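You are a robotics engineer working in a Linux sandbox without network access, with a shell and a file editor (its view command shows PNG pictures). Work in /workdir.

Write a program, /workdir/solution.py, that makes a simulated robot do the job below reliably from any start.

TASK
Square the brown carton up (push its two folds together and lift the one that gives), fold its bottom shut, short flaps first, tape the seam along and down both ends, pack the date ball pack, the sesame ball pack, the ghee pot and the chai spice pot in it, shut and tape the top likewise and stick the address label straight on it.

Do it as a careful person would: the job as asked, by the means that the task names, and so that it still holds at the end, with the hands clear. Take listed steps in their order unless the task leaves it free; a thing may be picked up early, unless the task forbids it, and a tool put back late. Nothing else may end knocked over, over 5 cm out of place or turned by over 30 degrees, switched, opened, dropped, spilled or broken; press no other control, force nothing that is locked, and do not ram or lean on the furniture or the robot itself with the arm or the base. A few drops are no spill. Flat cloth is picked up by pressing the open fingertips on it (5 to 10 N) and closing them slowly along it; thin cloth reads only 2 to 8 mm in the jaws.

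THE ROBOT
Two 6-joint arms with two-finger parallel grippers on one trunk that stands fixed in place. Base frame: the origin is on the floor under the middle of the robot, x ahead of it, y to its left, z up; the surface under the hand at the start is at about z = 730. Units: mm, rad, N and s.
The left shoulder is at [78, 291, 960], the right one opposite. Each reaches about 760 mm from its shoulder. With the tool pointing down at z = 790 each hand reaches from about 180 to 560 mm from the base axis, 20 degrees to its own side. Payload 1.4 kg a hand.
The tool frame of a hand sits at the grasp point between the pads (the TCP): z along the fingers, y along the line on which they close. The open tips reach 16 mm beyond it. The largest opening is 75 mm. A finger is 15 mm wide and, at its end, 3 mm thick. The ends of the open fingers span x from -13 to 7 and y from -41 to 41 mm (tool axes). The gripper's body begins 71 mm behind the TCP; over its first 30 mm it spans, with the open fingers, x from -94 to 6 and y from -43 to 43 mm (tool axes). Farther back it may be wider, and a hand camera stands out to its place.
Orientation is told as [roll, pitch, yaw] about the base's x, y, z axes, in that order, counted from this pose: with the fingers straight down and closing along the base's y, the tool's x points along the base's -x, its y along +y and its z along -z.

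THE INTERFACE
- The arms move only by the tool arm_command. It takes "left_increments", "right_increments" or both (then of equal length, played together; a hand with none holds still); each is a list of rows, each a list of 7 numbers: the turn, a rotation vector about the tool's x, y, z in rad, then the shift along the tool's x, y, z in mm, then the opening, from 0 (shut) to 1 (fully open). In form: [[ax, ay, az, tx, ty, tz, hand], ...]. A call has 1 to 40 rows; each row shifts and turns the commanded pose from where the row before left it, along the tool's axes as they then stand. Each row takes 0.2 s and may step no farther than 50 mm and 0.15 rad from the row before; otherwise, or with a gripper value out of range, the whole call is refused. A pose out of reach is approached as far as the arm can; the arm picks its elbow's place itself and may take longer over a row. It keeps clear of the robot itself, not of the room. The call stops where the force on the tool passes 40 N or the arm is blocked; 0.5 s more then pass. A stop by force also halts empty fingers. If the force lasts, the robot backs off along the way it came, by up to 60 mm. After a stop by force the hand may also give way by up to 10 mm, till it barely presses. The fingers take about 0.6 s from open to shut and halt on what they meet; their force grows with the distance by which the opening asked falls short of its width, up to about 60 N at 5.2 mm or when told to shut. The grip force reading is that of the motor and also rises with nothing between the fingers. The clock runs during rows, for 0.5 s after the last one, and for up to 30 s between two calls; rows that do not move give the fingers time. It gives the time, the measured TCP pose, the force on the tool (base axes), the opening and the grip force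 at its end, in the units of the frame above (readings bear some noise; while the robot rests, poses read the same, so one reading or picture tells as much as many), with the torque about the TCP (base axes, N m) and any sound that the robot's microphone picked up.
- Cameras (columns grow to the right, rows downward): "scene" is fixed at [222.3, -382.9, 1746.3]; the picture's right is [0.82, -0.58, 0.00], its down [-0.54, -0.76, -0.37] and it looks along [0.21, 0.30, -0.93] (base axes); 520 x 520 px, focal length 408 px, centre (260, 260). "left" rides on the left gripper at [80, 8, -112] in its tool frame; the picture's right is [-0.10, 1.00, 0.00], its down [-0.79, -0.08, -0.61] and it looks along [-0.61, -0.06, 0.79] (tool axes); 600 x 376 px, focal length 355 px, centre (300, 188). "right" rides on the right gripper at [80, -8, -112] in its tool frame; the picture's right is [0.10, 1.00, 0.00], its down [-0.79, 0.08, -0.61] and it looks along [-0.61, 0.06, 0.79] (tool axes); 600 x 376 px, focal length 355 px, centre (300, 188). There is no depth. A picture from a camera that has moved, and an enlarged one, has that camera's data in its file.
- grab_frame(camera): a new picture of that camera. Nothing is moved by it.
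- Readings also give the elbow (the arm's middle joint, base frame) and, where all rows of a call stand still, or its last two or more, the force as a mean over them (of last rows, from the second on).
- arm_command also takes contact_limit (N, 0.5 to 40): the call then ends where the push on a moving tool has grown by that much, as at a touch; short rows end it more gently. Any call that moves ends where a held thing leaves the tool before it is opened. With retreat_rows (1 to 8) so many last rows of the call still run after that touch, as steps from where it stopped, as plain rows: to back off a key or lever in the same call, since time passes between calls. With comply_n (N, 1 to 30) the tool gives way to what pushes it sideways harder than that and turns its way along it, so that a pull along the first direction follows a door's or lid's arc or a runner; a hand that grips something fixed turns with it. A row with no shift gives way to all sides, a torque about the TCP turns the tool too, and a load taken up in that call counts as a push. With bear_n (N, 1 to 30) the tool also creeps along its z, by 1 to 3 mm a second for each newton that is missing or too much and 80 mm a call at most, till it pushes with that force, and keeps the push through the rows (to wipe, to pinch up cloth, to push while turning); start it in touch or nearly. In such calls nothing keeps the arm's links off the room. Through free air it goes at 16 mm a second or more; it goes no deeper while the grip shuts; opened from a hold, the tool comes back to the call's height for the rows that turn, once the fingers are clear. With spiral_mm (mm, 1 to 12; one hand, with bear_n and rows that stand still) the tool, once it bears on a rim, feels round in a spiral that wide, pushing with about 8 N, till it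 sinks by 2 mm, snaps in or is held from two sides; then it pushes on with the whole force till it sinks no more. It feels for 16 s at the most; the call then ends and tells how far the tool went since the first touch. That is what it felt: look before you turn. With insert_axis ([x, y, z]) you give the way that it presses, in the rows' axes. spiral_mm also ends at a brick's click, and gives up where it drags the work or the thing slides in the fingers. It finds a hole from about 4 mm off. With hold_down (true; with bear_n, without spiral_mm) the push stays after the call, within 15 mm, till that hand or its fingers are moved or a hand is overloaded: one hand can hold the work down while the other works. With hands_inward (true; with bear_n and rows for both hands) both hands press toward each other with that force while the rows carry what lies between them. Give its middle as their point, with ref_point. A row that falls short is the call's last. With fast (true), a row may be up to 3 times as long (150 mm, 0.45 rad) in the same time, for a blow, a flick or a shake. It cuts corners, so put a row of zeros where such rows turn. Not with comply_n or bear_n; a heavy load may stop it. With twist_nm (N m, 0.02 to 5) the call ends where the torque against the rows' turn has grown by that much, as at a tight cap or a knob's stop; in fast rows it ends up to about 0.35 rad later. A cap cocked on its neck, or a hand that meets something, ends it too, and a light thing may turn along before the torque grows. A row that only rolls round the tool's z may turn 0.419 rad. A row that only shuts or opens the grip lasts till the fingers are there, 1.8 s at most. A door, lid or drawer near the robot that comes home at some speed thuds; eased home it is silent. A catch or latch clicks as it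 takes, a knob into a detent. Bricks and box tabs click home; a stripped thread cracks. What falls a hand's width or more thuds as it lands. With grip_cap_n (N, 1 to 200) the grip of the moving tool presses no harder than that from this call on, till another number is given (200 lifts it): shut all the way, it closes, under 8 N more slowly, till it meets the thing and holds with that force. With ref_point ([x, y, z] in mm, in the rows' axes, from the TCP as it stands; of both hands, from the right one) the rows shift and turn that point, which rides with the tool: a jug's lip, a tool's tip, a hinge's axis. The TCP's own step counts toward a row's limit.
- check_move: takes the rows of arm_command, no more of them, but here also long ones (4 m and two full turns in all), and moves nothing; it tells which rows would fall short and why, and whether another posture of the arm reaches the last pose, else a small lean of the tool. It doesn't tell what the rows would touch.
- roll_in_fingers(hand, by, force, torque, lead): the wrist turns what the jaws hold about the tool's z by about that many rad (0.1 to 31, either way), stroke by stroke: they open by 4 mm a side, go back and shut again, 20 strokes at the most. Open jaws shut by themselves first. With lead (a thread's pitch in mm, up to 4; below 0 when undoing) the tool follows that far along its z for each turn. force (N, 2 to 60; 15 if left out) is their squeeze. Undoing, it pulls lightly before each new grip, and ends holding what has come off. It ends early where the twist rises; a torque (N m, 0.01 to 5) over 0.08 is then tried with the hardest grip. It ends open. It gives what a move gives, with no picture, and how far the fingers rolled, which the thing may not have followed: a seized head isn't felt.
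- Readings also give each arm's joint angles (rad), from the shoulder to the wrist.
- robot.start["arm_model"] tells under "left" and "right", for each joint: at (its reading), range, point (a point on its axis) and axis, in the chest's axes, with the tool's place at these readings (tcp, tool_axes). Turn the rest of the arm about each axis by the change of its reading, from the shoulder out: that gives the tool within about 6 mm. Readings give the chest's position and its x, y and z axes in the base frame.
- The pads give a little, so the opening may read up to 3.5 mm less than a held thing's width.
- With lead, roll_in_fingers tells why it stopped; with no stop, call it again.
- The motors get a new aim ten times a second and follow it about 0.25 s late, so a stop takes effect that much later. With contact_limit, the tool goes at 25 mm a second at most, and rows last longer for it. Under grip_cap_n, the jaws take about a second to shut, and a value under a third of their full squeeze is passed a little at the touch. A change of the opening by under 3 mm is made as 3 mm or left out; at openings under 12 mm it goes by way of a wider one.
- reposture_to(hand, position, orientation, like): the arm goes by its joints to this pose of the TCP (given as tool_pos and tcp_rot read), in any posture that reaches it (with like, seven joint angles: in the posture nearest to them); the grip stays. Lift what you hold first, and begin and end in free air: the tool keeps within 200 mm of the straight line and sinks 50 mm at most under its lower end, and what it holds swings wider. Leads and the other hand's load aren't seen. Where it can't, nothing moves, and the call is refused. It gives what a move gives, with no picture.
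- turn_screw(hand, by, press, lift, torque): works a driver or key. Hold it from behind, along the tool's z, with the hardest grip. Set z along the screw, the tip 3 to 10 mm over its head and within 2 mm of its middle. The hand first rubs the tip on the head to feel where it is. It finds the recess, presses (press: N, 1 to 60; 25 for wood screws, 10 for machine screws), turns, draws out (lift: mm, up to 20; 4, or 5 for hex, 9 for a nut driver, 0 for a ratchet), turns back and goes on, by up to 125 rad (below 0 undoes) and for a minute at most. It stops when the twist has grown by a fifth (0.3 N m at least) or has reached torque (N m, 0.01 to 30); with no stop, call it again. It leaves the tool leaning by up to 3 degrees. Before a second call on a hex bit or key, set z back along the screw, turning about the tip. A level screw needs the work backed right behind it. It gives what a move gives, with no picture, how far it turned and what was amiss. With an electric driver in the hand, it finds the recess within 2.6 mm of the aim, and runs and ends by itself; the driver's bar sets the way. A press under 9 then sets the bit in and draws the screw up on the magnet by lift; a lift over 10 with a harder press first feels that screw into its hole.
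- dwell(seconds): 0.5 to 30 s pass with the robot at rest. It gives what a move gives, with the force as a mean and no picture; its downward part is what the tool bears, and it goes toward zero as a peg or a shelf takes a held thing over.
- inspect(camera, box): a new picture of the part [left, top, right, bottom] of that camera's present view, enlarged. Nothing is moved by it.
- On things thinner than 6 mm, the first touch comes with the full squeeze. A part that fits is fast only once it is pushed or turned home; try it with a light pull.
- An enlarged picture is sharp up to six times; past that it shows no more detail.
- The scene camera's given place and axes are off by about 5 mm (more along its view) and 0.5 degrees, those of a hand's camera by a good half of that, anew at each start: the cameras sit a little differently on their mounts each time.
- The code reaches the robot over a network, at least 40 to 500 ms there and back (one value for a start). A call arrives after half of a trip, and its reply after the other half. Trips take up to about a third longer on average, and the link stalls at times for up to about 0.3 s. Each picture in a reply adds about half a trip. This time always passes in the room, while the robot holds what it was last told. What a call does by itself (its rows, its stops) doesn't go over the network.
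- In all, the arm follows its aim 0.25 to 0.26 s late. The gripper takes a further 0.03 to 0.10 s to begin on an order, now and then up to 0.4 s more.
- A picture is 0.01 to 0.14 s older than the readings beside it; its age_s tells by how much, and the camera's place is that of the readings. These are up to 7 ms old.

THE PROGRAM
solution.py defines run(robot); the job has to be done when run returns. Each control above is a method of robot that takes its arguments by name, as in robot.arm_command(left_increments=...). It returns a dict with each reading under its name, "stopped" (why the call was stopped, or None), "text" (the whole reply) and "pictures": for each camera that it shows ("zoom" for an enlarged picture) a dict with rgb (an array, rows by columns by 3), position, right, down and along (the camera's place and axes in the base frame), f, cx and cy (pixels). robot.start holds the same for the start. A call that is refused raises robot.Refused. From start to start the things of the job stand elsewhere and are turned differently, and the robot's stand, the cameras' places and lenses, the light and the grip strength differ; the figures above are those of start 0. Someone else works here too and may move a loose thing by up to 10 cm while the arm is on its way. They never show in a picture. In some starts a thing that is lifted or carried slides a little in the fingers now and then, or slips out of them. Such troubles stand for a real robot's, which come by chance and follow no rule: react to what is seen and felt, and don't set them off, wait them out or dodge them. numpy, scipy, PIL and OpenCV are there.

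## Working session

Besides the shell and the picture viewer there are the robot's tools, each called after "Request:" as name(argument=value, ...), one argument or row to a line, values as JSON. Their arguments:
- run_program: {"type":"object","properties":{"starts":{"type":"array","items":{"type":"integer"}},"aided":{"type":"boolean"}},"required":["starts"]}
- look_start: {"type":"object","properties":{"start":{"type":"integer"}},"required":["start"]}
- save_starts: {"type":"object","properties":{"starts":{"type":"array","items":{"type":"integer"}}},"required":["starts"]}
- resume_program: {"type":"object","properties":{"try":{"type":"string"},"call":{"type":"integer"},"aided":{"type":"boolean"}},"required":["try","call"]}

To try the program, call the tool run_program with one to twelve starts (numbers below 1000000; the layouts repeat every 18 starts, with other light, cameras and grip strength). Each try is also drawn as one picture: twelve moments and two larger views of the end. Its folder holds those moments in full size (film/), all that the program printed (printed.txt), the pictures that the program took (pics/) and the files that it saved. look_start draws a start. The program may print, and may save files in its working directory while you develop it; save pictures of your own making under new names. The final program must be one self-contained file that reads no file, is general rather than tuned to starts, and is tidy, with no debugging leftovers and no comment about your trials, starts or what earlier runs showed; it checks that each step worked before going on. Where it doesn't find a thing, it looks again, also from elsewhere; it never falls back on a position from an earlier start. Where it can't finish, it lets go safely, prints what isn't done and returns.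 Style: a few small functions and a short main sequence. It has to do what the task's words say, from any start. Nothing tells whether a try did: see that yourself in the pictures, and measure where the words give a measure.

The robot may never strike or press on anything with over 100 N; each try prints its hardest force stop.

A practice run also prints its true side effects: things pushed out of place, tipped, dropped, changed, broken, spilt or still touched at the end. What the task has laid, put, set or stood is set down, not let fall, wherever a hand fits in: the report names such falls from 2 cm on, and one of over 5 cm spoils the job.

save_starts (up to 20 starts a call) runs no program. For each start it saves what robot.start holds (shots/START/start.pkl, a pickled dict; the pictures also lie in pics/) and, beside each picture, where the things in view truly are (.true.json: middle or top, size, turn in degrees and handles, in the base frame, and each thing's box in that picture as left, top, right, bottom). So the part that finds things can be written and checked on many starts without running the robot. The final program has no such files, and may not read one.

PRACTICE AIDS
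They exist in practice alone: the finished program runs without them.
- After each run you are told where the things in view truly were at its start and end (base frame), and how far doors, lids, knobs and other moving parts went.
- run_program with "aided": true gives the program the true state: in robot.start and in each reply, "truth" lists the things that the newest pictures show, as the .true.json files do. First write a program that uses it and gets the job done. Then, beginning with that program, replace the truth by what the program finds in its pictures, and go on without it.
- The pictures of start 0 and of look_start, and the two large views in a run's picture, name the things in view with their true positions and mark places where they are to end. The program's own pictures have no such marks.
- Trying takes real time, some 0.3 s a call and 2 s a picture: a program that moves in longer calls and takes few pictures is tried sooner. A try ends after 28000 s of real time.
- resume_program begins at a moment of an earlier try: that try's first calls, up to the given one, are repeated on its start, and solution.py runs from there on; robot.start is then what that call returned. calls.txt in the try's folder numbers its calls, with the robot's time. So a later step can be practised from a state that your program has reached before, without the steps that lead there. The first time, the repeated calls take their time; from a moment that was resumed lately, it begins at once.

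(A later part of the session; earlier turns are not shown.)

Request:
run_program(
  starts=[8,19,23],
  aided=true,
)

```text
start 8: the program crashed; ended at 24 s after 12 calls; force stops 0; side effects: none; picture: runs/061_start8/film.png
truly, at the start (base frame, mm): brown carton middle [397.0, -88.0, 732.0], turned -104.0 degrees; date ball pack middle [422.0, 142.0, 761.0], turned -153.0 degrees; brown carton inside top [354.0, -77.0, 808.0], turned -104.0 degrees; sesame ball pack middle [383.0, 217.0, 761.0], turned -153.0 degrees; ghee pot middle [380.0, 322.0, 763.0], turned -153.0 degrees; chai spice pot middle [300.0, 281.0, 761.0], turned -153.0 degrees; address label middle [612.0, 22.0, 805.0], turned -66.0 degrees; order board middle [376.0, 231.0, 736.0], turned -153.0 degrees; brown carton front bottom flap middle [311.0, -66.0, 732.0], turned to 0.0 degrees (shut 90.0, open 0.0); brown carton left bottom flap middle [323.0, -33.0, 738.0], turned to 0.0 degrees (shut 90.0, open 0.0); brown carton left wall middle [405.0, -54.0, 738.0], turned to 2.0 degrees (shut 90.0, open 0.0); brown carton back bottom flap middle [273.0, -211.0, 741.0], turned to 0.0 degrees (shut 90.0, open 0.0); brown carton back wall middle [360.0, -233.0, 741.0], turned to 178.0 degrees (shut 90.0, open 0.0); brown carton left top flap middle [488.0, -75.0, 738.0], turned to 0.0 degrees (shut 90.0, open 0.0); brown carton front top flap middle [483.0, -110.0, 732.0], turned to 0.0 degrees (shut 90.0, open 0.0); brown carton back top flap middle [446.0, -255.0, 741.0], turned to 0.0 degrees (shut 90.0, open 0.0)
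truly, at the end (base frame, mm): brown carton middle [397.0, -88.0, 732.0], turned -104.0 degrees; date ball pack middle [422.0, 142.0, 761.0], turned -153.0 degrees; brown carton inside top [354.0, -77.0, 808.0], turned -104.0 degrees; sesame ball pack middle [383.0, 217.0, 761.0], turned -153.0 degrees; ghee pot middle [380.0, 322.0, 763.0], turned -153.0 degrees; chai spice pot middle [300.0, 281.0, 761.0], turned -153.0 degrees; address label middle [612.0, 22.0, 805.0], turned -66.0 degrees; brown carton left wall middle [405.0, -54.0, 738.0], turned to 2.0 degrees (shut 90.0, open 0.0); order board middle [376.0, 231.0, 736.0], turned -153.0 degrees; brown carton left top flap middle [488.0, -75.0, 738.0], turned to 0.0 degrees (shut 90.0, open 0.0); label feeder middle [636.0, 32.0, 767.0], turned -66.0 degrees; brown carton left bottom flap middle [323.0, -33.0, 738.0], turned to 0.0 degrees (shut 90.0, open 0.0); brown carton front top flap middle [483.0, -110.0, 732.0], turned to 0.0 degrees (shut 90.0, open 0.0); brown carton front bottom flap middle [311.0, -66.0, 732.0], turned to 0.0 degrees (shut 90.0, open 0.0); brown carton back wall middle [360.0, -233.0, 741.0], turned to 178.0 degrees (shut 90.0, open 0.0); brown carton back top flap middle [446.0, -255.0, 741.0], turned to 0.0 degrees (shut 90.0, open 0.0)
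truly, parts that move: brown carton front bottom flap turns from 90 (shut) to 0 (open) degrees: 0 at the start, 0 to 0 on the way, 0 at the end; brown carton left bottom flap turns from 90 (shut) to 0 (open) degrees: 0 at the start, 0 to 0 on the way, 0 at the end; brown carton left wall turns from 90 (shut) to 0 (open) degrees: 2 at the start, 2 to 2 on the way, 2 at the end; brown carton back bottom flap turns from 90 (shut) to 0 (open) degrees: 0 at the start, 0 to 0 on the way, 0 at the end; brown carton back wall turns from 90 (shut) to 0 (open) degrees: 178 at the start, 178 to 178 on the way, 178 at the end; brown carton left top flap turns from 90 (shut) to 0 (open) degrees: 0 at the start, 0 to 0 on the way, 0 at the end; brown carton front top flap turns from 90 (shut) to 0 (open) degrees: 0 at the start, 0 to 0 on the way, 0 at the end; brown carton back top flap turns from 90 (shut) to 0 (open) degrees: 0 at the start, 0 to 0 on the way, 0 at the end
leaflet [ 702. -278.  865.] -90 False gun True
  !! 11 right hand out of reach, approached as far as the arm can: row 19 (row 19: the arm would meet the other arm; short by 8.0 mm and 0.07 rad)
  !! 12 right hand out of reach, approached as far as the arm can: row 1 (row 1: the arm would meet the other arm; short by 11.0 mm and 0.105 rad)
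Traceback (most recent call last):
  File "solution.py", line 1135, in run
    bot.travel(a, p, R, 0); snap(f'{a.hand}{i}', rb.grab_frame(camera=a.hand), a.hand)
    ~~~~~~~~~~^^^^^^^^^^^^
  File "solution.py", line 428, in travel
    raise Failed(f'the {arm.hand} arm is held up')
sol.Failed: the right arm is held up

start 19: the program crashed; ended at 80 s after 36 calls; force stops 0; side effects: none; picture: runs/061_start19/film.png
truly, at the start (base frame, mm): brown carton middle [327.0, -235.0, 732.0], turned -92.0 degrees; date ball pack middle [380.0, 35.0, 761.0], turned -148.0 degrees; brown carton inside top [282.0, -233.0, 808.0], turned -92.0 degrees; sesame ball pack middle [335.0, 106.0, 761.0], turned -148.0 degrees; ghee pot middle [322.0, 211.0, 763.0], turned -148.0 degrees; chai spice pot middle [246.0, 163.0, 761.0], turned -148.0 degrees; address label middle [587.0, -53.0, 805.0], turned -93.0 degrees; order board middle [327.0, 119.0, 736.0], turned -148.0 degrees; brown carton left wall middle [328.0, -199.0, 738.0], turned to 2.0 degrees (shut 90.0, open 0.0); brown carton left bottom flap middle [243.0, -196.0, 738.0], turned to 0.0 degrees (shut 90.0, open 0.0); brown carton front bottom flap middle [238.0, -231.0, 732.0], turned to 0.0 degrees (shut 90.0, open 0.0); brown carton left top flap middle [413.0, -202.0, 738.0], turned to 0.0 degrees (shut 90.0, open 0.0); brown carton front top flap middle [416.0, -238.0, 732.0], turned to 0.0 degrees (shut 90.0, open 0.0); brown carton back wall middle [322.0, -384.0, 741.0], turned to 178.0 degrees (shut 90.0, open 0.0); brown carton back bottom flap middle [233.0, -381.0, 741.0], turned to 0.0 degrees (shut 90.0, open 0.0); brown carton back top flap middle [410.0, -388.0, 741.0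], turned to 0.0 degrees (shut 90.0, open 0.0)
truly, at the end (base frame, mm): brown carton middle [327.0, -235.0, 732.0], turned -92.0 degrees; date ball pack middle [380.0, 35.0, 761.0], turned -148.0 degrees; brown carton inside top [282.0, -233.0, 808.0], turned -92.0 degrees; sesame ball pack middle [335.0, 106.0, 761.0], turned -148.0 degrees; ghee pot middle [322.0, 211.0, 763.0], turned -148.0 degrees; chai spice pot middle [246.0, 163.0, 761.0], turned -148.0 degrees; address label middle [587.0, -53.0, 805.0], turned -93.0 degrees; brown carton left wall middle [328.0, -199.0, 738.0], turned to 2.0 degrees (shut 90.0, open 0.0); brown carton left bottom flap middle [243.0, -196.0, 738.0], turned to 0.0 degrees (shut 90.0, open 0.0); brown carton front bottom flap middle [238.0, -231.0, 732.0], turned to 0.0 degrees (shut 90.0, open 0.0); brown carton left top flap middle [413.0, -202.0, 738.0], turned to 0.0 degrees (shut 90.0, open 0.0); brown carton front top flap middle [416.0, -238.0, 732.0], turned to 0.0 degrees (shut 90.0, open 0.0); brown carton back wall middle [322.0, -384.0, 741.0], turned to 178.0 degrees (shut 90.0, open 0.0); brown carton back bottom flap middle [233.0, -381.0, 741.0], turned to 0.0 degrees (shut 90.0, open 0.0); order board middle [327.0, 119.0, 736.0], turned -148.0 degrees; brown carton back top flap middle [410.0, -388.0, 741.0], turned to 0.0 degrees (shut 90.0, open 0.0)
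truly, parts that move: brown carton left wall turns from 90 (shut) to 0 (open) degrees: 2 at the start, 2 to 2 on the way, 2 at the end; brown carton left bottom flap turns from 90 (shut) to 0 (open) degrees: 0 at the start, 0 to 0 on the way, 0 at the end; brown carton front bottom flap turns from 90 (shut) to 0 (open) degrees: 0 at the start, 0 to 0 on the way, 0 at the end; brown carton left top flap turns from 90 (shut) to 0 (open) degrees: 0 at the start, 0 to 0 on the way, 0 at the end; brown carton front top flap turns from 90 (shut) to 0 (open) degrees: 0 at the start, 0 to 0 on the way, 0 at the end; brown carton back wall turns from 90 (shut) to 0 (open) degrees: 178 at the start, 178 to 178 on the way, 178 at the end; brown carton back bottom flap turns from 90 (shut) to 0 (open) degrees: 0 at the start, 0 to 0 on the way, 0 at the end; brown carton back top flap turns from 90 (shut) to 0 (open) degrees: 0 at the start, 0 to 0 on the way, 0 at the end
leaflet [ 677. -353.  865.] -90 False gun True
  !! 35 right hand out of reach, approached as far as the arm can: row 17 (row 17: the arm would meet the other arm; short by 16.0 mm and 0.052 rad)
  !! 36 right hand out of reach, approached as far as the arm can: row 1 (row 1: the arm would meet the other arm; short by 4.0 mm and 0.017 rad)
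Traceback (most recent call last):
  File "solution.py", line 1135, in run
    bot.travel(a, p, R, 0); snap(f'{a.hand}{i}', rb.grab_frame(camera=a.hand), a.hand)
    ~~~~~~~~~~^^^^^^^^^^^^
  File "solution.py", line 428, in travel
    raise Failed(f'the {arm.hand} arm is held up')
sol.Failed: the right arm is held up

start 23: the program ran to its end; ended at 192 s after 73 calls; force stops 0; side effects: none; picture: runs/061_start23/film.png
truly, at the start (base frame, mm): brown carton middle [472.0, -167.0, 732.0], turned -95.0 degrees; date ball pack middle [667.0, 157.0, 761.0], turned -115.0 degrees; brown carton inside top [427.0, -162.0, 808.0], turned -95.0 degrees; sesame ball pack middle [590.0, 194.0, 761.0], turned -115.0 degrees; ghee pot middle [523.0, 275.0, 763.0], turned -115.0 degrees; chai spice pot middle [485.0, 193.0, 761.0], turned -115.0 degrees; address label middle [744.0, -23.0, 805.0], turned -88.0 degrees; brown carton left bottom flap middle [390.0, -124.0, 738.0], turned to 0.0 degrees (shut 90.0, open 0.0); brown carton front bottom flap middle [383.0, -158.0, 732.0], turned to 0.0 degrees (shut 90.0, open 0.0); brown carton left wall middle [475.0, -132.0, 738.0], turned to 2.0 degrees (shut 90.0, open 0.0); brown carton back bottom flap middle [369.0, -307.0, 741.0], turned to 0.0 degrees (shut 90.0, open 0.0); brown carton back wall middle [458.0, -316.0, 741.0], turned to 178.0 degrees (shut 90.0, open 0.0); brown carton left top flap middle [559.0, -140.0, 738.0], turned to 0.0 degrees (shut 90.0, open 0.0); brown carton front top flap middle [560.0, -175.0, 732.0], turned to 0.0 degrees (shut 90.0, open 0.0); brown carton back top flap middle [546.0, -324.0, 741.0], turned to 0.0 degrees (shut 90.0, open 0.0); carton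 leaflet middle [755.0, -334.0, 863.0], turned -89.0 degrees
truly, at the end (base frame, mm): date ball pack middle [667.0, 157.0, 761.0], turned -115.0 degrees; brown carton inside top [427.0, -162.0, 808.0], turned -95.0 degrees; sesame ball pack middle [590.0, 194.0, 761.0], turned -115.0 degrees; ghee pot middle [523.0, 275.0, 763.0], turned -115.0 degrees; chai spice pot middle [485.0, 193.0, 761.0], turned -115.0 degrees; address label middle [744.0, -23.0, 805.0], turned -88.0 degrees; brown carton left bottom flap middle [390.0, -124.0, 738.0], turned to 0.0 degrees (shut 90.0, open 0.0); brown carton front bottom flap middle [383.0, -158.0, 732.0], turned to 0.0 degrees (shut 90.0, open 0.0)
truly, parts that move: brown carton left bottom flap turns from 90 (shut) to 0 (open) degrees: 0 at the start, 0 to 0 on the way, 0 at the end; brown carton front bottom flap turns from 90 (shut) to 0 (open) degrees: 0 at the start, 0 to 0 on the way, 0 at the end; brown carton left wall turns from 90 (shut) to 0 (open) degrees: 2 at the start, 2 to 2 on the way, 2 at the end; brown carton back bottom flap turns from 90 (shut) to 0 (open) degrees: 0 at the start, 0 to 0 on the way, 0 at the end; brown carton back wall turns from 90 (shut) to 0 (open) degrees: 178 at the start, 178 to 178 on the way, 178 at the end; brown carton left top flap turns from 90 (shut) to 0 (open) degrees: 0 at the start, 0 to 0 on the way, 0 at the end; brown carton front top flap turns from 90 (shut) to 0 (open) degrees: 0 at the start, 0 to 0 on the way, 0 at the end; brown carton back top flap turns from 90 (shut) to 0 (open) degrees: 0 at the start, 0 to 0 on the way, 0 at the end
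leaflet [ 834. -323.  865.] -90 False gun False
None [ 207.8 -410.4 1012.8] tilt 2 az -25 yaw -25 0.54 87.55865478515625
real 78
```

```bash
cd /workdir && ls && wc -l src/*.py exp.py && cat src/a_core.py
```

```text
D.npy
cal1.py
cal2.py
cal3.py
cal4.py
cal5.py
dry.py
exp.py
kin.py
lay.py
lib0.py
lib1.py
m.sh
mk.sh
mont.py
obs8.pkl
pics
rect.py
runs
shots
solution.py
src
start0
t.py
t2.py
t3.py
t4.py
t5.py
t6.py
v
  346 src/a_core.py
  143 src/b_bot.py
   23 src/c_see.py
  150 src/d_job.py
  128 src/e_gun.py
   88 src/f_pack.py
   56 src/g_label.py
  169 src/z_dev.py
   39 exp.py
 1142 total
"""Square up, tape, pack, seal and label a carton with two arms. Units: mm, N, degrees unless noted."""
import itertools

import cv2
import numpy as np
from scipy.optimize import least_squares
from scipy.sparse.csgraph import dijkstra
from scipy.spatial.distance import cdist
from scipy.spatial.transform import Rotation


class Failed(Exception):
    """A step did not work out."""


# ---------------------------------------------------------------- geometry

EX, EY, EZ = np.eye(3)
DOWN = np.diag([-1., 1., -1.])
norm = np.linalg.norm


def dot(a, b):
    return (a * b).sum(-1)


def unit(v):
    return v / norm(v, axis=-1, keepdims=True)


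def rot(vector):
    return Rotation.from_rotvec(vector).as_matrix()


def rotvec(R):
    return Rotation.from_matrix(R).as_rotvec()


def Rx(angle):
    return rot(np.multiply.outer(np.radians(angle), EX))


def Ry(angle):
    return rot(np.multiply.outer(np.radians(angle), EY))


def Rz(angle):
    return rot(np.multiply.outer(np.radians(angle), EZ))


def arc(angle, a, b):
    """The direction that lies `angle` from a toward b."""
    return np.cos(np.radians(angle)) * a + np.sin(np.radians(angle)) * b


def heading(v):
    return np.degrees(np.arctan2(v[1], v[0]))


def frame(x, z):
    return np.column_stack([x, np.cross(z, x), z])


def grid(*values):
    """Every combination, as one array for each list of values."""
    return np.array(list(itertools.product(*values)), float).T


def box(centre, size, R=np.eye(3)):
    return np.array(centre, float), np.array(size, float) / 2, R


def camera_axes(picture):
    return np.column_stack([picture['right'], picture['down'], picture['along']])


def gaps(balls, boxes, others=()):
    """Distance of each ball (x, y, z, radius) from the nearest box or other ball."""
    points = balls[..., :3].reshape(-1, 3).T.astype(np.float32)
    best = np.full(points.shape[1], 500, np.float32)
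    for centre, half, R in boxes:
        out = abs(np.float32(R.T) @ points - np.float32(centre @ R)[:, None]) - np.float32(half)[:, None]
        best = np.minimum(best, np.sqrt((np.maximum(out, 0) ** 2).sum(0)) + np.minimum(out.max(0), 0))
    for some in np.array_split(np.float32(others).reshape(-1, 4), 8) if len(others) else ():
        squares = (points ** 2).sum(0) + (some[:, :3] ** 2).sum(1)[:, None] - 2 * some[:, :3] @ points
        best = np.minimum(best, (np.sqrt(abs(squares)) - some[:, 3:]).min(0, initial=500))
    return best.reshape(balls.shape[:-1]) - balls[..., 3]


# ---------------------------------------------------------------- arm model (joint angles in rad)

Q_LOW = np.array([-2.583, -1.535, .42, -1.535, .2, -2.059])
Q_HIGH = np.array([3.019, 2.059, 2.85, 1.535, 2.94, 2.059])
STIFFNESS = np.array([80, 80, 80, 10, 10, 10.])          # N m / rad of the joint servos
FRICTION = np.array([.4, .6, .6, .08, .05, .04])         # N m
FLEX = np.radians([.04, .04, .02, .4, .7, .7])           # per N m, unseen by the encoders
BACKLASH = np.radians([0, 0, 0, .15, .15, 0])
TIP = np.array([-3, 0, 16.])


def shoulder(side):
    return np.array([60, 300 * side, 960.])


def chain(side, q):
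    """Tool position and axes, and each joint's point and axis."""
    q0, q1, q2, q3, q4, q5 = np.degrees(np.moveaxis(q, -1, 0))[..., None]
    out = arc(-side * q0, EX, EY)
    across, up = np.cross(EZ, out), EZ + 0 * out
    fore, hand, swing = q1 + q2 - 90, q1 + q2 + q3 - 90, side * (q4 - 90)
    base = shoulder(side) + 0 * out
    elbow = base + 20 * out + 264 * arc(q1, up, out)
    wrist = elbow + 245 * arc(fore, out, -up) + 60 * arc(fore, up, out)
    ahead, above = arc(hand, out, -up), arc(hand, up, out)
    knuckle = wrist + 74 * ahead
    z = arc(swing, ahead, across)
    y = arc(-side * q5, arc(swing, across, -ahead), above)
    x = np.cross(y, z)
    return (knuckle + 166.3 * z + 44 * x, np.stack([x, y, z], -1),
            np.stack([base, base + 20 * out, elbow, wrist, knuckle, knuckle], -2),
            np.stack([-side * up, across, across, across, side * above, -side * z], -2))


def solve(side, p, R):
    """Joint angles for tool poses."""
    x, z = R[..., 0], R[..., 2]
    knuckle = p - 166.3 * z - 44 * x - shoulder(side)
    out = unit(knuckle * [1, 1, 0])
    pitch = np.arctan2(-z[..., 2], dot(z, out))
    r, h = dot(knuckle, out) - 20 - 74 * np.cos(pitch), knuckle[..., 2] + 74 * np.sin(pitch)
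    span = np.hypot(r, h)
    q1 = np.arctan2(r, h) - np.arccos(np.clip((264 ** 2 + span ** 2 - 245 ** 2 - 60 ** 2) / (528 * span), -1, 1))
    fore = np.arctan2(264 * np.cos(q1) - h, r - 264 * np.sin(q1)) + np.arctan2(60, 245)
    level = -arc(np.degrees(pitch)[..., None], EZ, out)
    return np.stack([-side * np.arctan2(out[..., 1], out[..., 0]), q1, fore - q1 + np.pi / 2, pitch - fore,
                     np.pi / 2 + side * np.arcsin(np.clip(dot(z, np.cross(EZ, out)), -1, 1)),
                     -side * np.arctan2(dot(np.cross(level, x), z), dot(level, x))], -1)


def torques(links, force, at):
    """Joint torques of a force that acts at a point of the tool."""
    p, R, points, axes = links
    return dot(np.cross((p + R @ at)[..., None, :] - points, np.asarray(force)[..., None, :]), axes) / 1000


def own_weight(links):
    _, R, points, axes = links
    middles = [*np.moveaxis(points[..., 1:, :] + points[..., [2, 3, 4, 5, 5], :], -2, 0) / 2]
    middles[4] = middles[4] + 80 * R[..., 2]
    return sum(dot(np.cross(c[..., None, :] - points, -9.81e-3 * mass * EZ), axes) * (np.arange(6) <= k + 1)
               for k, (mass, c) in enumerate(zip((1.2, 1., .45, .4, .7), middles)))


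def hand_balls(opening):
    """The gripper and its camera as balls in the tool frame."""
    finger = ((14, 2, -11), (6, 3, -19), (-4, 4, -28), (-16, 5, -39), (-30, 7, -52), (-46, 9, -72), (-60, 11, -94))
    return np.array([(x, s * (opening / 2 + r), z, r) for z, r, back in finger for s in (1, -1)
                     for x in np.linspace(5 - r, back + r, 2 - back // 36)]
                    + [(x, y, -85, 17) for x in (-80, -56, -32, -8) for y in (-29, 0, 29)]
                    + [(-44, 0, -120, 36), (-44, 0, -150, 36), (88, 0, -120, 22)]
                    + [(x, 0, -125, 9) for x in (5, 25, 45, 62)], float)


def link_balls(points):
    shares = ((1, .6), (2, 0), (2, .25), (2, .5), (2, .75), (3, 0), (3, .5), (4, 0))
    centres = np.stack([(1 - k) * points[..., i, :] + k * points[..., i + 1, :] for i, k in shares], -2)
    return np.concatenate([centres, np.full(centres.shape[:-1] + (1,), 44.)], -1)


class Arm:
    """One arm. `goal` is the true pose wanted of its working `point`, which is to push with `force`."""

    def __init__(self, hand, reply):
        self.hand, self.side = hand, 1 if hand == 'left' else -1
        self.errors = np.zeros(17)                       # joint offsets, base shift and tilt, camera shift and turn
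        self.point, self.grip = TIP, 1.
        self.mass, self.centre, self.held = 0, np.zeros(3), np.zeros((0, 4))
        self.read(reply)
        self.restart()
        (p, R), picture = self.reading, reply['pictures'][hand]
        self.mount = (picture['position'] - p) @ R, R.T @ camera_axes(picture)

    def read(self, reply):
        self.q = np.delete(reply[self.hand + '_joint angles'], 2)
        self.reading = (np.array(reply[self.hand + '_tool_pos'], float),
                        Rotation.from_euler('xyz', reply[self.hand + '_tcp_rot']).as_matrix() @ DOWN)
        self.opening = reply[self.hand + '_opening']

    def restart(self):
        """Go on from where the arm stands, as the robot does after a stop."""
        self.command, self.force, self.trim = self.reading, np.zeros(3), np.zeros(6)
        self.goal = self.pose()

    def strain(self, links, force):
        return torques(links, -9.81 * self.mass * EZ, self.centre) - torques(links, force, self.point)

    def bend(self, q, force):
        links = chain(self.side, q)
        load = own_weight(links) + self.strain(links, force)
        return self.errors[:6] + FLEX * load + BACKLASH * np.tanh(load / .1)

    def tool(self, q=None):
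        """The true tool pose at these joint readings."""
        q = self.q if q is None else q
        p, R = chain(self.side, q + self.bend(q, self.force))[:2]
        tilt, base = rot([*self.errors[9:11], 0]), shoulder(self.side)
        return (p - base) @ tilt.T + base + self.errors[6:9], tilt @ R

    def camera(self, tcp, R):
        return tcp + R @ (self.mount[0] + self.errors[11:14]), R @ rot(self.errors[14:]) @ self.mount[1]

    def pose(self):
        p, R = self.tool()
        return p + R @ self.point, R

    def correct(self, bear=np.zeros(3)):
        """Trim the command by what the point misses of its goal, except the way it bears on something."""
        miss = self.goal[0] - self.pose()[0]
        rest = (miss @ bear) * bear
        self.trim = self.trim + .7 * (self.motors(self.goal[0] - rest, self.goal[1], self.force)[0] - self.q)
        return norm(miss - rest)

    def use(self, point):
        """Work with another point of the tool."""
        p, R = self.goal
        self.goal, self.point = (p + R @ (np.array(point) - self.point), R), np.array(point, float)

    def motors(self, p, R, force):
        """Joint readings at a true pose of the working point, and the command that holds it there."""
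        tilt, base = rot([*self.errors[9:11], 0]), shoulder(self.side)
        q = solve(self.side, (p - R @ self.point - base - self.errors[6:9]) @ tilt + base, tilt.T @ R)
        seen = q - self.bend(q, force)
        return seen, seen - self.strain(chain(self.side, q), force) / STIFFNESS

    def aim(self, p, R, force):
        command = self.motors(p, R, force)[1] + self.trim
        return chain(self.side, np.clip(command, Q_LOW + .004, Q_HIGH - .004))[:2]

    def felt(self):
        """The force that the working point exerts, from the servos' deflection."""
        links = chain(self.side, self.q)
        torque = STIFFNESS * (solve(self.side, *self.command) - self.q) + self.strain(links, np.zeros(3))
        levers = np.array([torques(links, e, self.point) for e in np.eye(3)]).T
        return np.linalg.lstsq(levers / FRICTION[:, None], torque / FRICTION, rcond=None)[0]

    def margin(self, p, R, force=np.zeros(3)):
        """How far (rad) poses are from the arm's limits."""
        both = np.stack(self.motors(p, R, force))
        knuckle = p - R @ (self.point + [44, 0, 166.3]) - shoulder(self.side)
        return np.minimum(np.minimum(both - Q_LOW, Q_HIGH - both).min((0, -1)), norm(knuckle[..., :2], axis=-1) / 200 - .6)

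    def shape(self, grip=None):
        return np.vstack([hand_balls(75 * (self.grip if grip is None else grip)), self.held])

    def balls(self, p, R, grip=None):
        """The arm with its load, at poses of the working point."""
        shape, tcp = self.shape(grip), p - R @ self.point
        hand = tcp[..., None, :] + shape[:, :3] @ np.swapaxes(R, -1, -2)
        hand = np.concatenate([hand, np.broadcast_to(shape[:, 3:], hand.shape[:-1] + (1,))], -1)
        return np.concatenate([hand, link_balls(chain(self.side, solve(self.side, tcp, R))[2])], -2)

    def room(self, p, R, force, grip=None):
        """The arm where it is, and where its command lies as it pushes; the robot guards the latter."""
        tcp, turn = chain(self.side, solve(self.side, p - R @ self.point, R) - np.subtract(*self.motors(p, R, force)))[:2]
        return np.concatenate([self.balls(p, R, grip), self.balls(tcp + turn @ self.point, turn, grip)], -2)

    def slack(self, R, p, boxes, force=np.zeros(3), others=(), grip=None, **_):
        """Clearance beyond a safety distance that shrinks to a touch at the working point."""
        reach = norm(self.shape(grip)[:, :3] - self.point, axis=1)
        wanted = np.append(np.clip(.2 * reach - 9, -9, 10), [15] * 8)
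        slack = (gaps(self.balls(p, R, grip), boxes) - wanted).min(-1)
        return np.minimum(slack, gaps(self.room(p, R, force, grip), (), others).min(-1) - 22) if len(others) else slack


# ---------------------------------------------------------------- planning

TURNS = np.array([Rz(way) @ Ry(-tilt) @ Rz(yaw - way) @ DOWN for tilt in range(0, 78, 7) for yaw in range(-180, 180, 15)
                  for way in np.linspace(0, 360, int(tilt * .55) + 1, endpoint=False)])


def risk(margin, slack):
    return 10 * np.maximum(.12 - margin, 0) / .12 + np.maximum(.3 - margin, 0) * 3 \
        + np.maximum(-slack, 0) + np.maximum(10 - slack, 0) / 10


def apart(A, B):
    """Angles (rad) between all rotations of two sets."""
    return np.arccos(np.clip((np.float32(A.reshape(-1, 9) @ B.reshape(-1, 9).T) - 1) / 2, -1, 1))


def orient(arm, ways, turns=TURNS, steady=3.):
    """Give each waypoint (p, force, grip, boxes, others) the tool axes that keep clear and within reach.

    A waypoint may bring its own `turns`, with a `p` and a `cost` for each. Returns the cost of the choice."""
    total, layers = None, []
    for way in ways:
        Rs, force = way.pop('turns', turns), way.get('force', np.zeros(3))
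        ps = np.broadcast_to(way['p'], (len(Rs), 3))
        margin, cost = arm.margin(ps, Rs, force), np.broadcast_to(way.pop('cost', 0), len(Rs))
        fit = np.argsort(-margin)[:max(20, (margin > .03).sum())]
        ps, Rs = ps[fit], Rs[fit]
        cost = cost[fit] + risk(margin[fit], arm.slack(**dict(way, p=ps, R=Rs)))
        cost = cost + norm(np.subtract(*arm.motors(ps, Rs, force)), axis=-1) * 3
        best = np.argsort(cost)[:900]
        ps, Rs, cost, links = ps[best], Rs[best], cost[best], None
        if layers:
            turn = apart(Rs, layers[-1][1])
            swerve = cdist(ps - way['p'].reshape(-1, 3).mean(0), layers[-1][0] - middle) / 100
            steps = total + steady * (turn + 4 * turn ** 2 + swerve + 4 * swerve ** 2)
            links, cost = steps.argmin(1), cost + steps.min(1)
        total, middle = cost, way['p'].reshape(-1, 3).mean(0)
        layers.append((ps, Rs, links))
    i = total.argmin()
    for way, (ps, Rs, links) in zip(ways[::-1], layers[::-1]):
        way['p'], way['R'], i = ps[i], Rs[i], None if links is None else links[i]
    return total.min()


def route(arm, p, R, boxes, others):
    """Waypoints to a pose, straight in joint space between detours that keep clear of everything."""
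    poses = [arm.goal, (p, R)]
    for at, turn in poses[:2]:
        back, home = -turn[:, 2], unit((shoulder(arm.side) - at) * [1, 1, 0])
        poses += [(at + d * v, turn) for d in (40, 90, 160) for v in (EZ, back, EZ + home, back + EZ)]
    poses += [(shoulder(arm.side) + Rz(way) @ [r, 0, z], Rz(way) @ Ry(-tilt) @ Rz(roll) @ DOWN)
              for way in range(-60, 61, 20) for r, z, tilt in ((330, 0, 20), (420, 130, 55)) for roll in (-70, 0, 70)]
    at, turn = map(np.array, zip(*poses))
    nodes = solve(arm.side, at - turn @ arm.point, turn)[(arm.margin(at, turn) > .03) | (np.arange(len(at)) < 2)]
    length = norm((nodes[:, None] - nodes) * [500, 400, 300, 250, 200, 130], axis=-1)
    cost, legs = length + 40, {}
    for _ in range(250):
        before, path = dijkstra(cost, indices=0, return_predecessors=True)[1], [1]
        while path[0]:
            path.insert(0, before[path[0]])
        unknown = [leg for leg in zip(path, path[1:]) if leg not in legs]
        for i, j in unknown:
            tcp, turn = chain(arm.side, np.linspace(nodes[i], nodes[j], int(length[i, j] / 14) + 2)[1:])[:2]
            at = tcp + turn @ arm.point
            balls = arm.balls(at, turn)
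            gap = np.minimum(gaps(balls, boxes).min(-1), gaps(balls, (), others).min(-1) - 15)
            cost[i, j] += (np.maximum(28 - gap, 0) ** 2 / 6 + 300 * np.maximum(5 - gap, 0)
                           + 3000 * np.maximum(-arm.margin(at, turn), 0)).sum()
            legs[i, j] = [dict(p=a, R=b) for a, b in zip(at[::-3], turn[::-3])][::-1]
        if not unknown:
            break
    return [way for leg in zip(path, path[1:]) for way in legs[leg]]
```

```bash
cd /workdir && cat src/b_bot.py src/c_see.py exp.py
```

```text
# ---------------------------------------------------------------- motion

TABLE = 730


class Bot:
    """Both arms, and the boxes that stand for what is around them."""

    def __init__(self, robot):
        self.robot = robot
        self.arms = self.left, self.right = Arm('left', robot.start), Arm('right', robot.start)
        self.things = {'table': [box((500, 0, TABLE - 100), (900, 2000, 200))],
                       'stand': [box((0, 0, 790), (320, 920, 200))],
                       'wall': [box((500, 640, 1000), (1500, 200, 1000))]}
        self.carton = None

    def boxes(self, *but):
        found = dict(self.things, carton=self.carton.boxes() if self.carton else [])
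        return [b for name, boxes in found.items() if name not in but for b in boxes]

    def other(self, arm):
        other = self.right if arm is self.left else self.left
        return other.room(*other.goal, other.force)

    def move(self, plans, step=25, **options):
        """Play waypoints (p, R, force, grip; what is left out stays) on one or both arms. False if stopped."""
        rows = {arm: [] for arm in plans}
        for ways in zip(*plans.values()):
            ends = [(way.get('p', arm.goal[0]), way.get('R', arm.goal[1]), way.get('force', arm.force) * np.ones(3))
                    for arm, way in zip(plans, ways)]
            count = max(row_count(arm, end, step) for arm, end in zip(plans, ends))
            for arm, way, end in zip(plans, ways, ends):
                arm.grip = way.get('grip', arm.grip)
                rows[arm] += make_rows(arm, end, count)
        for i in range(0, len(rows[arm]), 40):
            reply = self.robot.arm_command(**{arm.hand + '_increments': rows[arm][i:i + 40] for arm in plans}, **options)
            for arm in self.arms:
                arm.read(reply)
            if reply['stopped'] or 'out of reach' in reply['text']:
                for arm in plans:
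                    arm.restart()
                return False
        return True

    def go(self, arm, step=25, **way):
        return self.move({arm: [way]}, step)

    def settle(self, *arms, times=2):
        """Work off what the soft joints lag behind their goal."""
        for _ in range(times):
            for arm in arms:
                arm.correct()
            self.move({arm: [{}] for arm in arms})

    def follow(self, plans, within=3.5, step=8):
        """Go through waypoints one at a time, making up for the load. False where one cannot be reached."""
        for ways in zip(*plans.values()):
            for _ in range(4):
                if not self.move({arm: [way] for arm, way in zip(plans, ways)}, step):
                    return False
                lag = max([arm.correct(way.get('bear', np.zeros(3))) for arm, way in zip(plans, ways)])
                if lag < within:
                    break
            if lag > 3 * within:
                return False
        return True

    def relax(self, *arms):
        for arm in arms:
            arm.trim = np.zeros(6)
        self.move({arm: [dict(force=0)] for arm in arms}, 12)

    def travel(self, arm, p, R, grip=None, but=()):
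        """Go through free air, around everything known."""
        arm.trim, arm.force = np.zeros(6), np.zeros(3)
        arm.grip = arm.grip if grip is None else grip
        for _ in range(2):
            if self.move({arm: route(arm, p, R, self.boxes(*but), self.other(arm))}, 40):
                return
        raise Failed(f'the {arm.hand} arm is held up')

    def park(self, *arms):
        for arm in arms:
            arm.use(TIP)
            turn = Rz(-80 if arm.side > 0 else -92)
            self.travel(arm, shoulder(arm.side) + turn @ [255, 0, 10], turn @ DOWN)


def row_count(arm, end, step):
    p, R = arm.aim(*end)
    return int(max(norm(p - arm.command[0]) / step, norm(end[0] - arm.goal[0]) / step,
                   norm(rotvec(arm.command[1].T @ R)) / .12)) + 1


def make_rows(arm, end, count):
    """Increments that take the arm evenly from its goal and force to new ones."""
    (p0, R0), f0, (p1, R1, f1) = arm.goal, arm.force, end
    aim = arm.aim(p0, R0, f0)
    shift, turn, rows = arm.command[0] - aim[0], rotvec(arm.command[1] @ aim[1].T), []
    for k in np.arange(1, count + 1) / count:
        p, R = arm.aim(p0 + k * (p1 - p0), R0 @ rot(k * rotvec(R0.T @ R1)), f0 + k * (f1 - f0))
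        p, R = p + (1 - k) * shift, rot((1 - k) * turn) @ R
        last, axes = arm.command
        parts = int(max(norm(p - last) / 48, norm(rotvec(axes.T @ R)) / .145)) + 1
        part = rotvec(axes.T @ R) / parts
        rows += [[*part, *(axes @ rot(i * part)).T @ (p - last) / parts, arm.grip] for i in range(parts)]
        arm.command = p, R
    arm.goal, arm.force = (p1, R1), f1
    return np.array(rows).tolist()


# ---------------------------------------------------------------- the carton

WALLS = (112, 76.5)          # middle of the end walls and of the long walls
HINGES = (48, 52)            # height of the short and of the long flaps' creases
FLAP = 74
SHORT, LONG = 0, 1


class Carton:
    """A squared carton. Its axes run along it, across it and toward the end that is being shut."""

    def __init__(self, centre, axes):
        self.centre, self.axes = centre, axes
        self.angles = {(end, kind, side): 0. for end in (1, -1) for kind in (SHORT, LONG) for side in (1, -1)}

    def at(self, *local):
        return self.centre + self.axes @ np.array(local, float)

    def flap(self, kind, side, angle, end=1):
        """The middle of a flap's crease, the way the flap points, and its outward normal."""
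        out, up = side * self.axes[:, kind], end * self.axes[:, 2]
        return self.centre + WALLS[kind] * out + HINGES[kind] * up, arc(angle, up, -out), arc(angle, out, up)

    def boxes(self, angles=()):
        walls = [box(self.at(112 * s, 0, 0), (4, 156, 100), self.axes) for s in (1, -1)] \
            + [box(self.at(0, 76.5 * s, 0), (228, 4, 104), self.axes) for s in (1, -1)]
        for (end, kind, side), angle in {**self.angles, **dict(angles)}.items():
            crease, along, normal = self.flap(kind, side, angle, end)
            walls.append(box(crease + FLAP / 2 * along, (FLAP, (146, 218)[kind], 4), frame(along, normal)))
        return walls


# ---------------------------------------------------------------- calibration

def calibration_poses(bot, arm, marks, normals, count):
    """Poses as unlike each other as can be, from which the hand's camera sees some of the marks."""
    rng = np.random.default_rng(0)
    p, R = rng.uniform((240, -450, 850), (560, 350, 1060), (20000, 3)), rng.choice(TURNS, 20000)
    at, axes = arm.camera(p - R @ arm.point, R)
    rays = marks - at[:, None]
    x, y, z = np.moveaxis(rays @ axes, -1, 0)
    seen = (abs(x) < .7 * z) & (-.42 * z < y) & (y < abs(x) * .5 - .2 * z) & (z < 620) & (dot(unit(rays), normals) < -.5)
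    good = (seen.sum(1) >= 5) & (arm.margin(p, R) > .15)
    good[good] = arm.slack(R[good], p[good], bot.boxes(), others=bot.other(arm)) > 30
    p, R, seen = p[good], R[good], seen[good]
    traits = np.column_stack([solve(arm.side, p - R @ arm.point, R) * [2, 2, 2, 1, 1, .6], seen @ marks / seen.sum(1)[:, None] / 300])
    chosen = [seen.sum(1).argmax()]
    while len(chosen) < count:
        chosen.append((cdist(traits, traits[chosen]).min(1) * np.minimum(seen.sum(1), 12) ** .3).argmax())
    tour = [chosen.pop(0)]
    while chosen:
        tour.append(chosen.pop(cdist(traits[tour[-1:], :6], traits[chosen, :6]).argmin()))
    return zip(p[tour], R[tour])
def run(robot):
    register(); bot = Bot(Proxy(robot)); l, r = bot.arms; rb = bot.robot; out = {}; t0 = time.time()
    bot.things['unknown'] = [box((600, 0, 780), (760, 1400, 90)), box((760, -330, 870), (400, 560, 280))]
    bot.park(r, l); del bot.things['unknown']
    def snap(name, r_, cam):
        p = r_['pictures'][cam]; out[name] = dict(p, q={a.hand: a.q for a in bot.arms}, truth=r_.get('truth'))
    snap('scene', rb.grab_frame(camera='scene'), 'scene')
    T = {t['name']: t for t in out['scene']['truth']}
    def zoom(name, P, size):
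        pc = rb.scene; u, v = dproject(pc, P); k = size / 2 * pc['f'] / ((np.array(P) - pc['position']) @ pc['along'])
        snap(name, rb.inspect(camera='scene', box=[int(max(0, u - k)), int(max(0, min(500, v - k))), int(min(520, u + k)), int(min(520, v + k))]), 'zoom')
        for t in out[name]['truth']: T.setdefault(t['name'], t)
    lab = T['address label']; C = np.array(lab['centre'])
    zoom('label', C, 220)
    zoom('goods', np.mean([t['centre'] for k, t in T.items() if k.endswith(('pack', 'pot'))], 0), 340)
    zoom('leaf', T['carton leaflet']['centre'] if 'carton leaflet' in T else C + [80, -300, 60], 560)
    zoom('carton', np.mean([t['centre'] for k, t in T.items() if k.startswith('brown carton') and 'centre' in t] or [[400, -200, 740]], 0), 520)
    zoom('gun', T['red tape gun']['centre'] if 'red tape gun' in T else [400, -500, 760], 400)
    G = Rz(lab['yaw']); v = G[:, 1] * np.sign(G[0, 1])
    bot.things['low'] = [box((600, 0, 760), (800, 1400, 60))]
    bot.things['feeder'] = [box(np.r_[C[:2], 767] + 13 * v, (120, 144, 75), G)]
    lf = T.get('carton leaflet', dict(centre=C + [90, -300, 60], yaw=-90)); A = Rz(lf['yaw'] + 90) @ Ry(30); O = np.array(lf['centre']) - 25 * EX
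    print('leaflet', lf['centre'], lf['yaw'], 'carton leaflet' in T, 'gun' , 'red tape gun' in T)
    bot.things['leaflet'] = [box(O + 10 * EX, (40, 430, 310), A)]
    marks = [O + A @ [0, y, z] for y in np.linspace(-150, 150, 5) for z in (-110, -40, 30, 100)]; normals = [-A[:, 0]] * len(marks)
    for k in ('address label', 'date ball pack', 'sesame ball pack'):
        t = T[k]; G = Rz(t['yaw']); top = np.array(t['centre']) + t['size'][2] / 2 * EZ
        marks += [top + d * G[:, int(k[0] == 'a')] for d in np.linspace(-45, 45, 5)]; normals += [EZ] * 5
    for a in (r, l):
        a.grip = 0
        for i, (p, R) in enumerate(calibration_poses(bot, a, np.array(marks), np.array(normals), 14)):
            bot.travel(a, p, R, 0); snap(f'{a.hand}{i}', rb.grab_frame(camera=a.hand), a.hand)
        if a is r:
            g = T.get('red tape gun', dict(centre=[400, -500, 760]))
            look_from(bot, r, np.array(g['centre']), 330, 40, -25); snap('gunhand', rb.grab_frame(camera='right'), 'right'); r.use(TIP)
        bot.park(a)
    snap('scene2', rb.grab_frame(camera='scene'), 'scene')
    for p in out.values(): p['rgb'] = cv2.imencode('.png', p['rgb'])[1]
    pickle.dump((out, T, {k: v for k, v in robot.start.items() if k != 'truth'}), open('data.pkl', 'wb')); print('real', round(time.time() - t0))
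```

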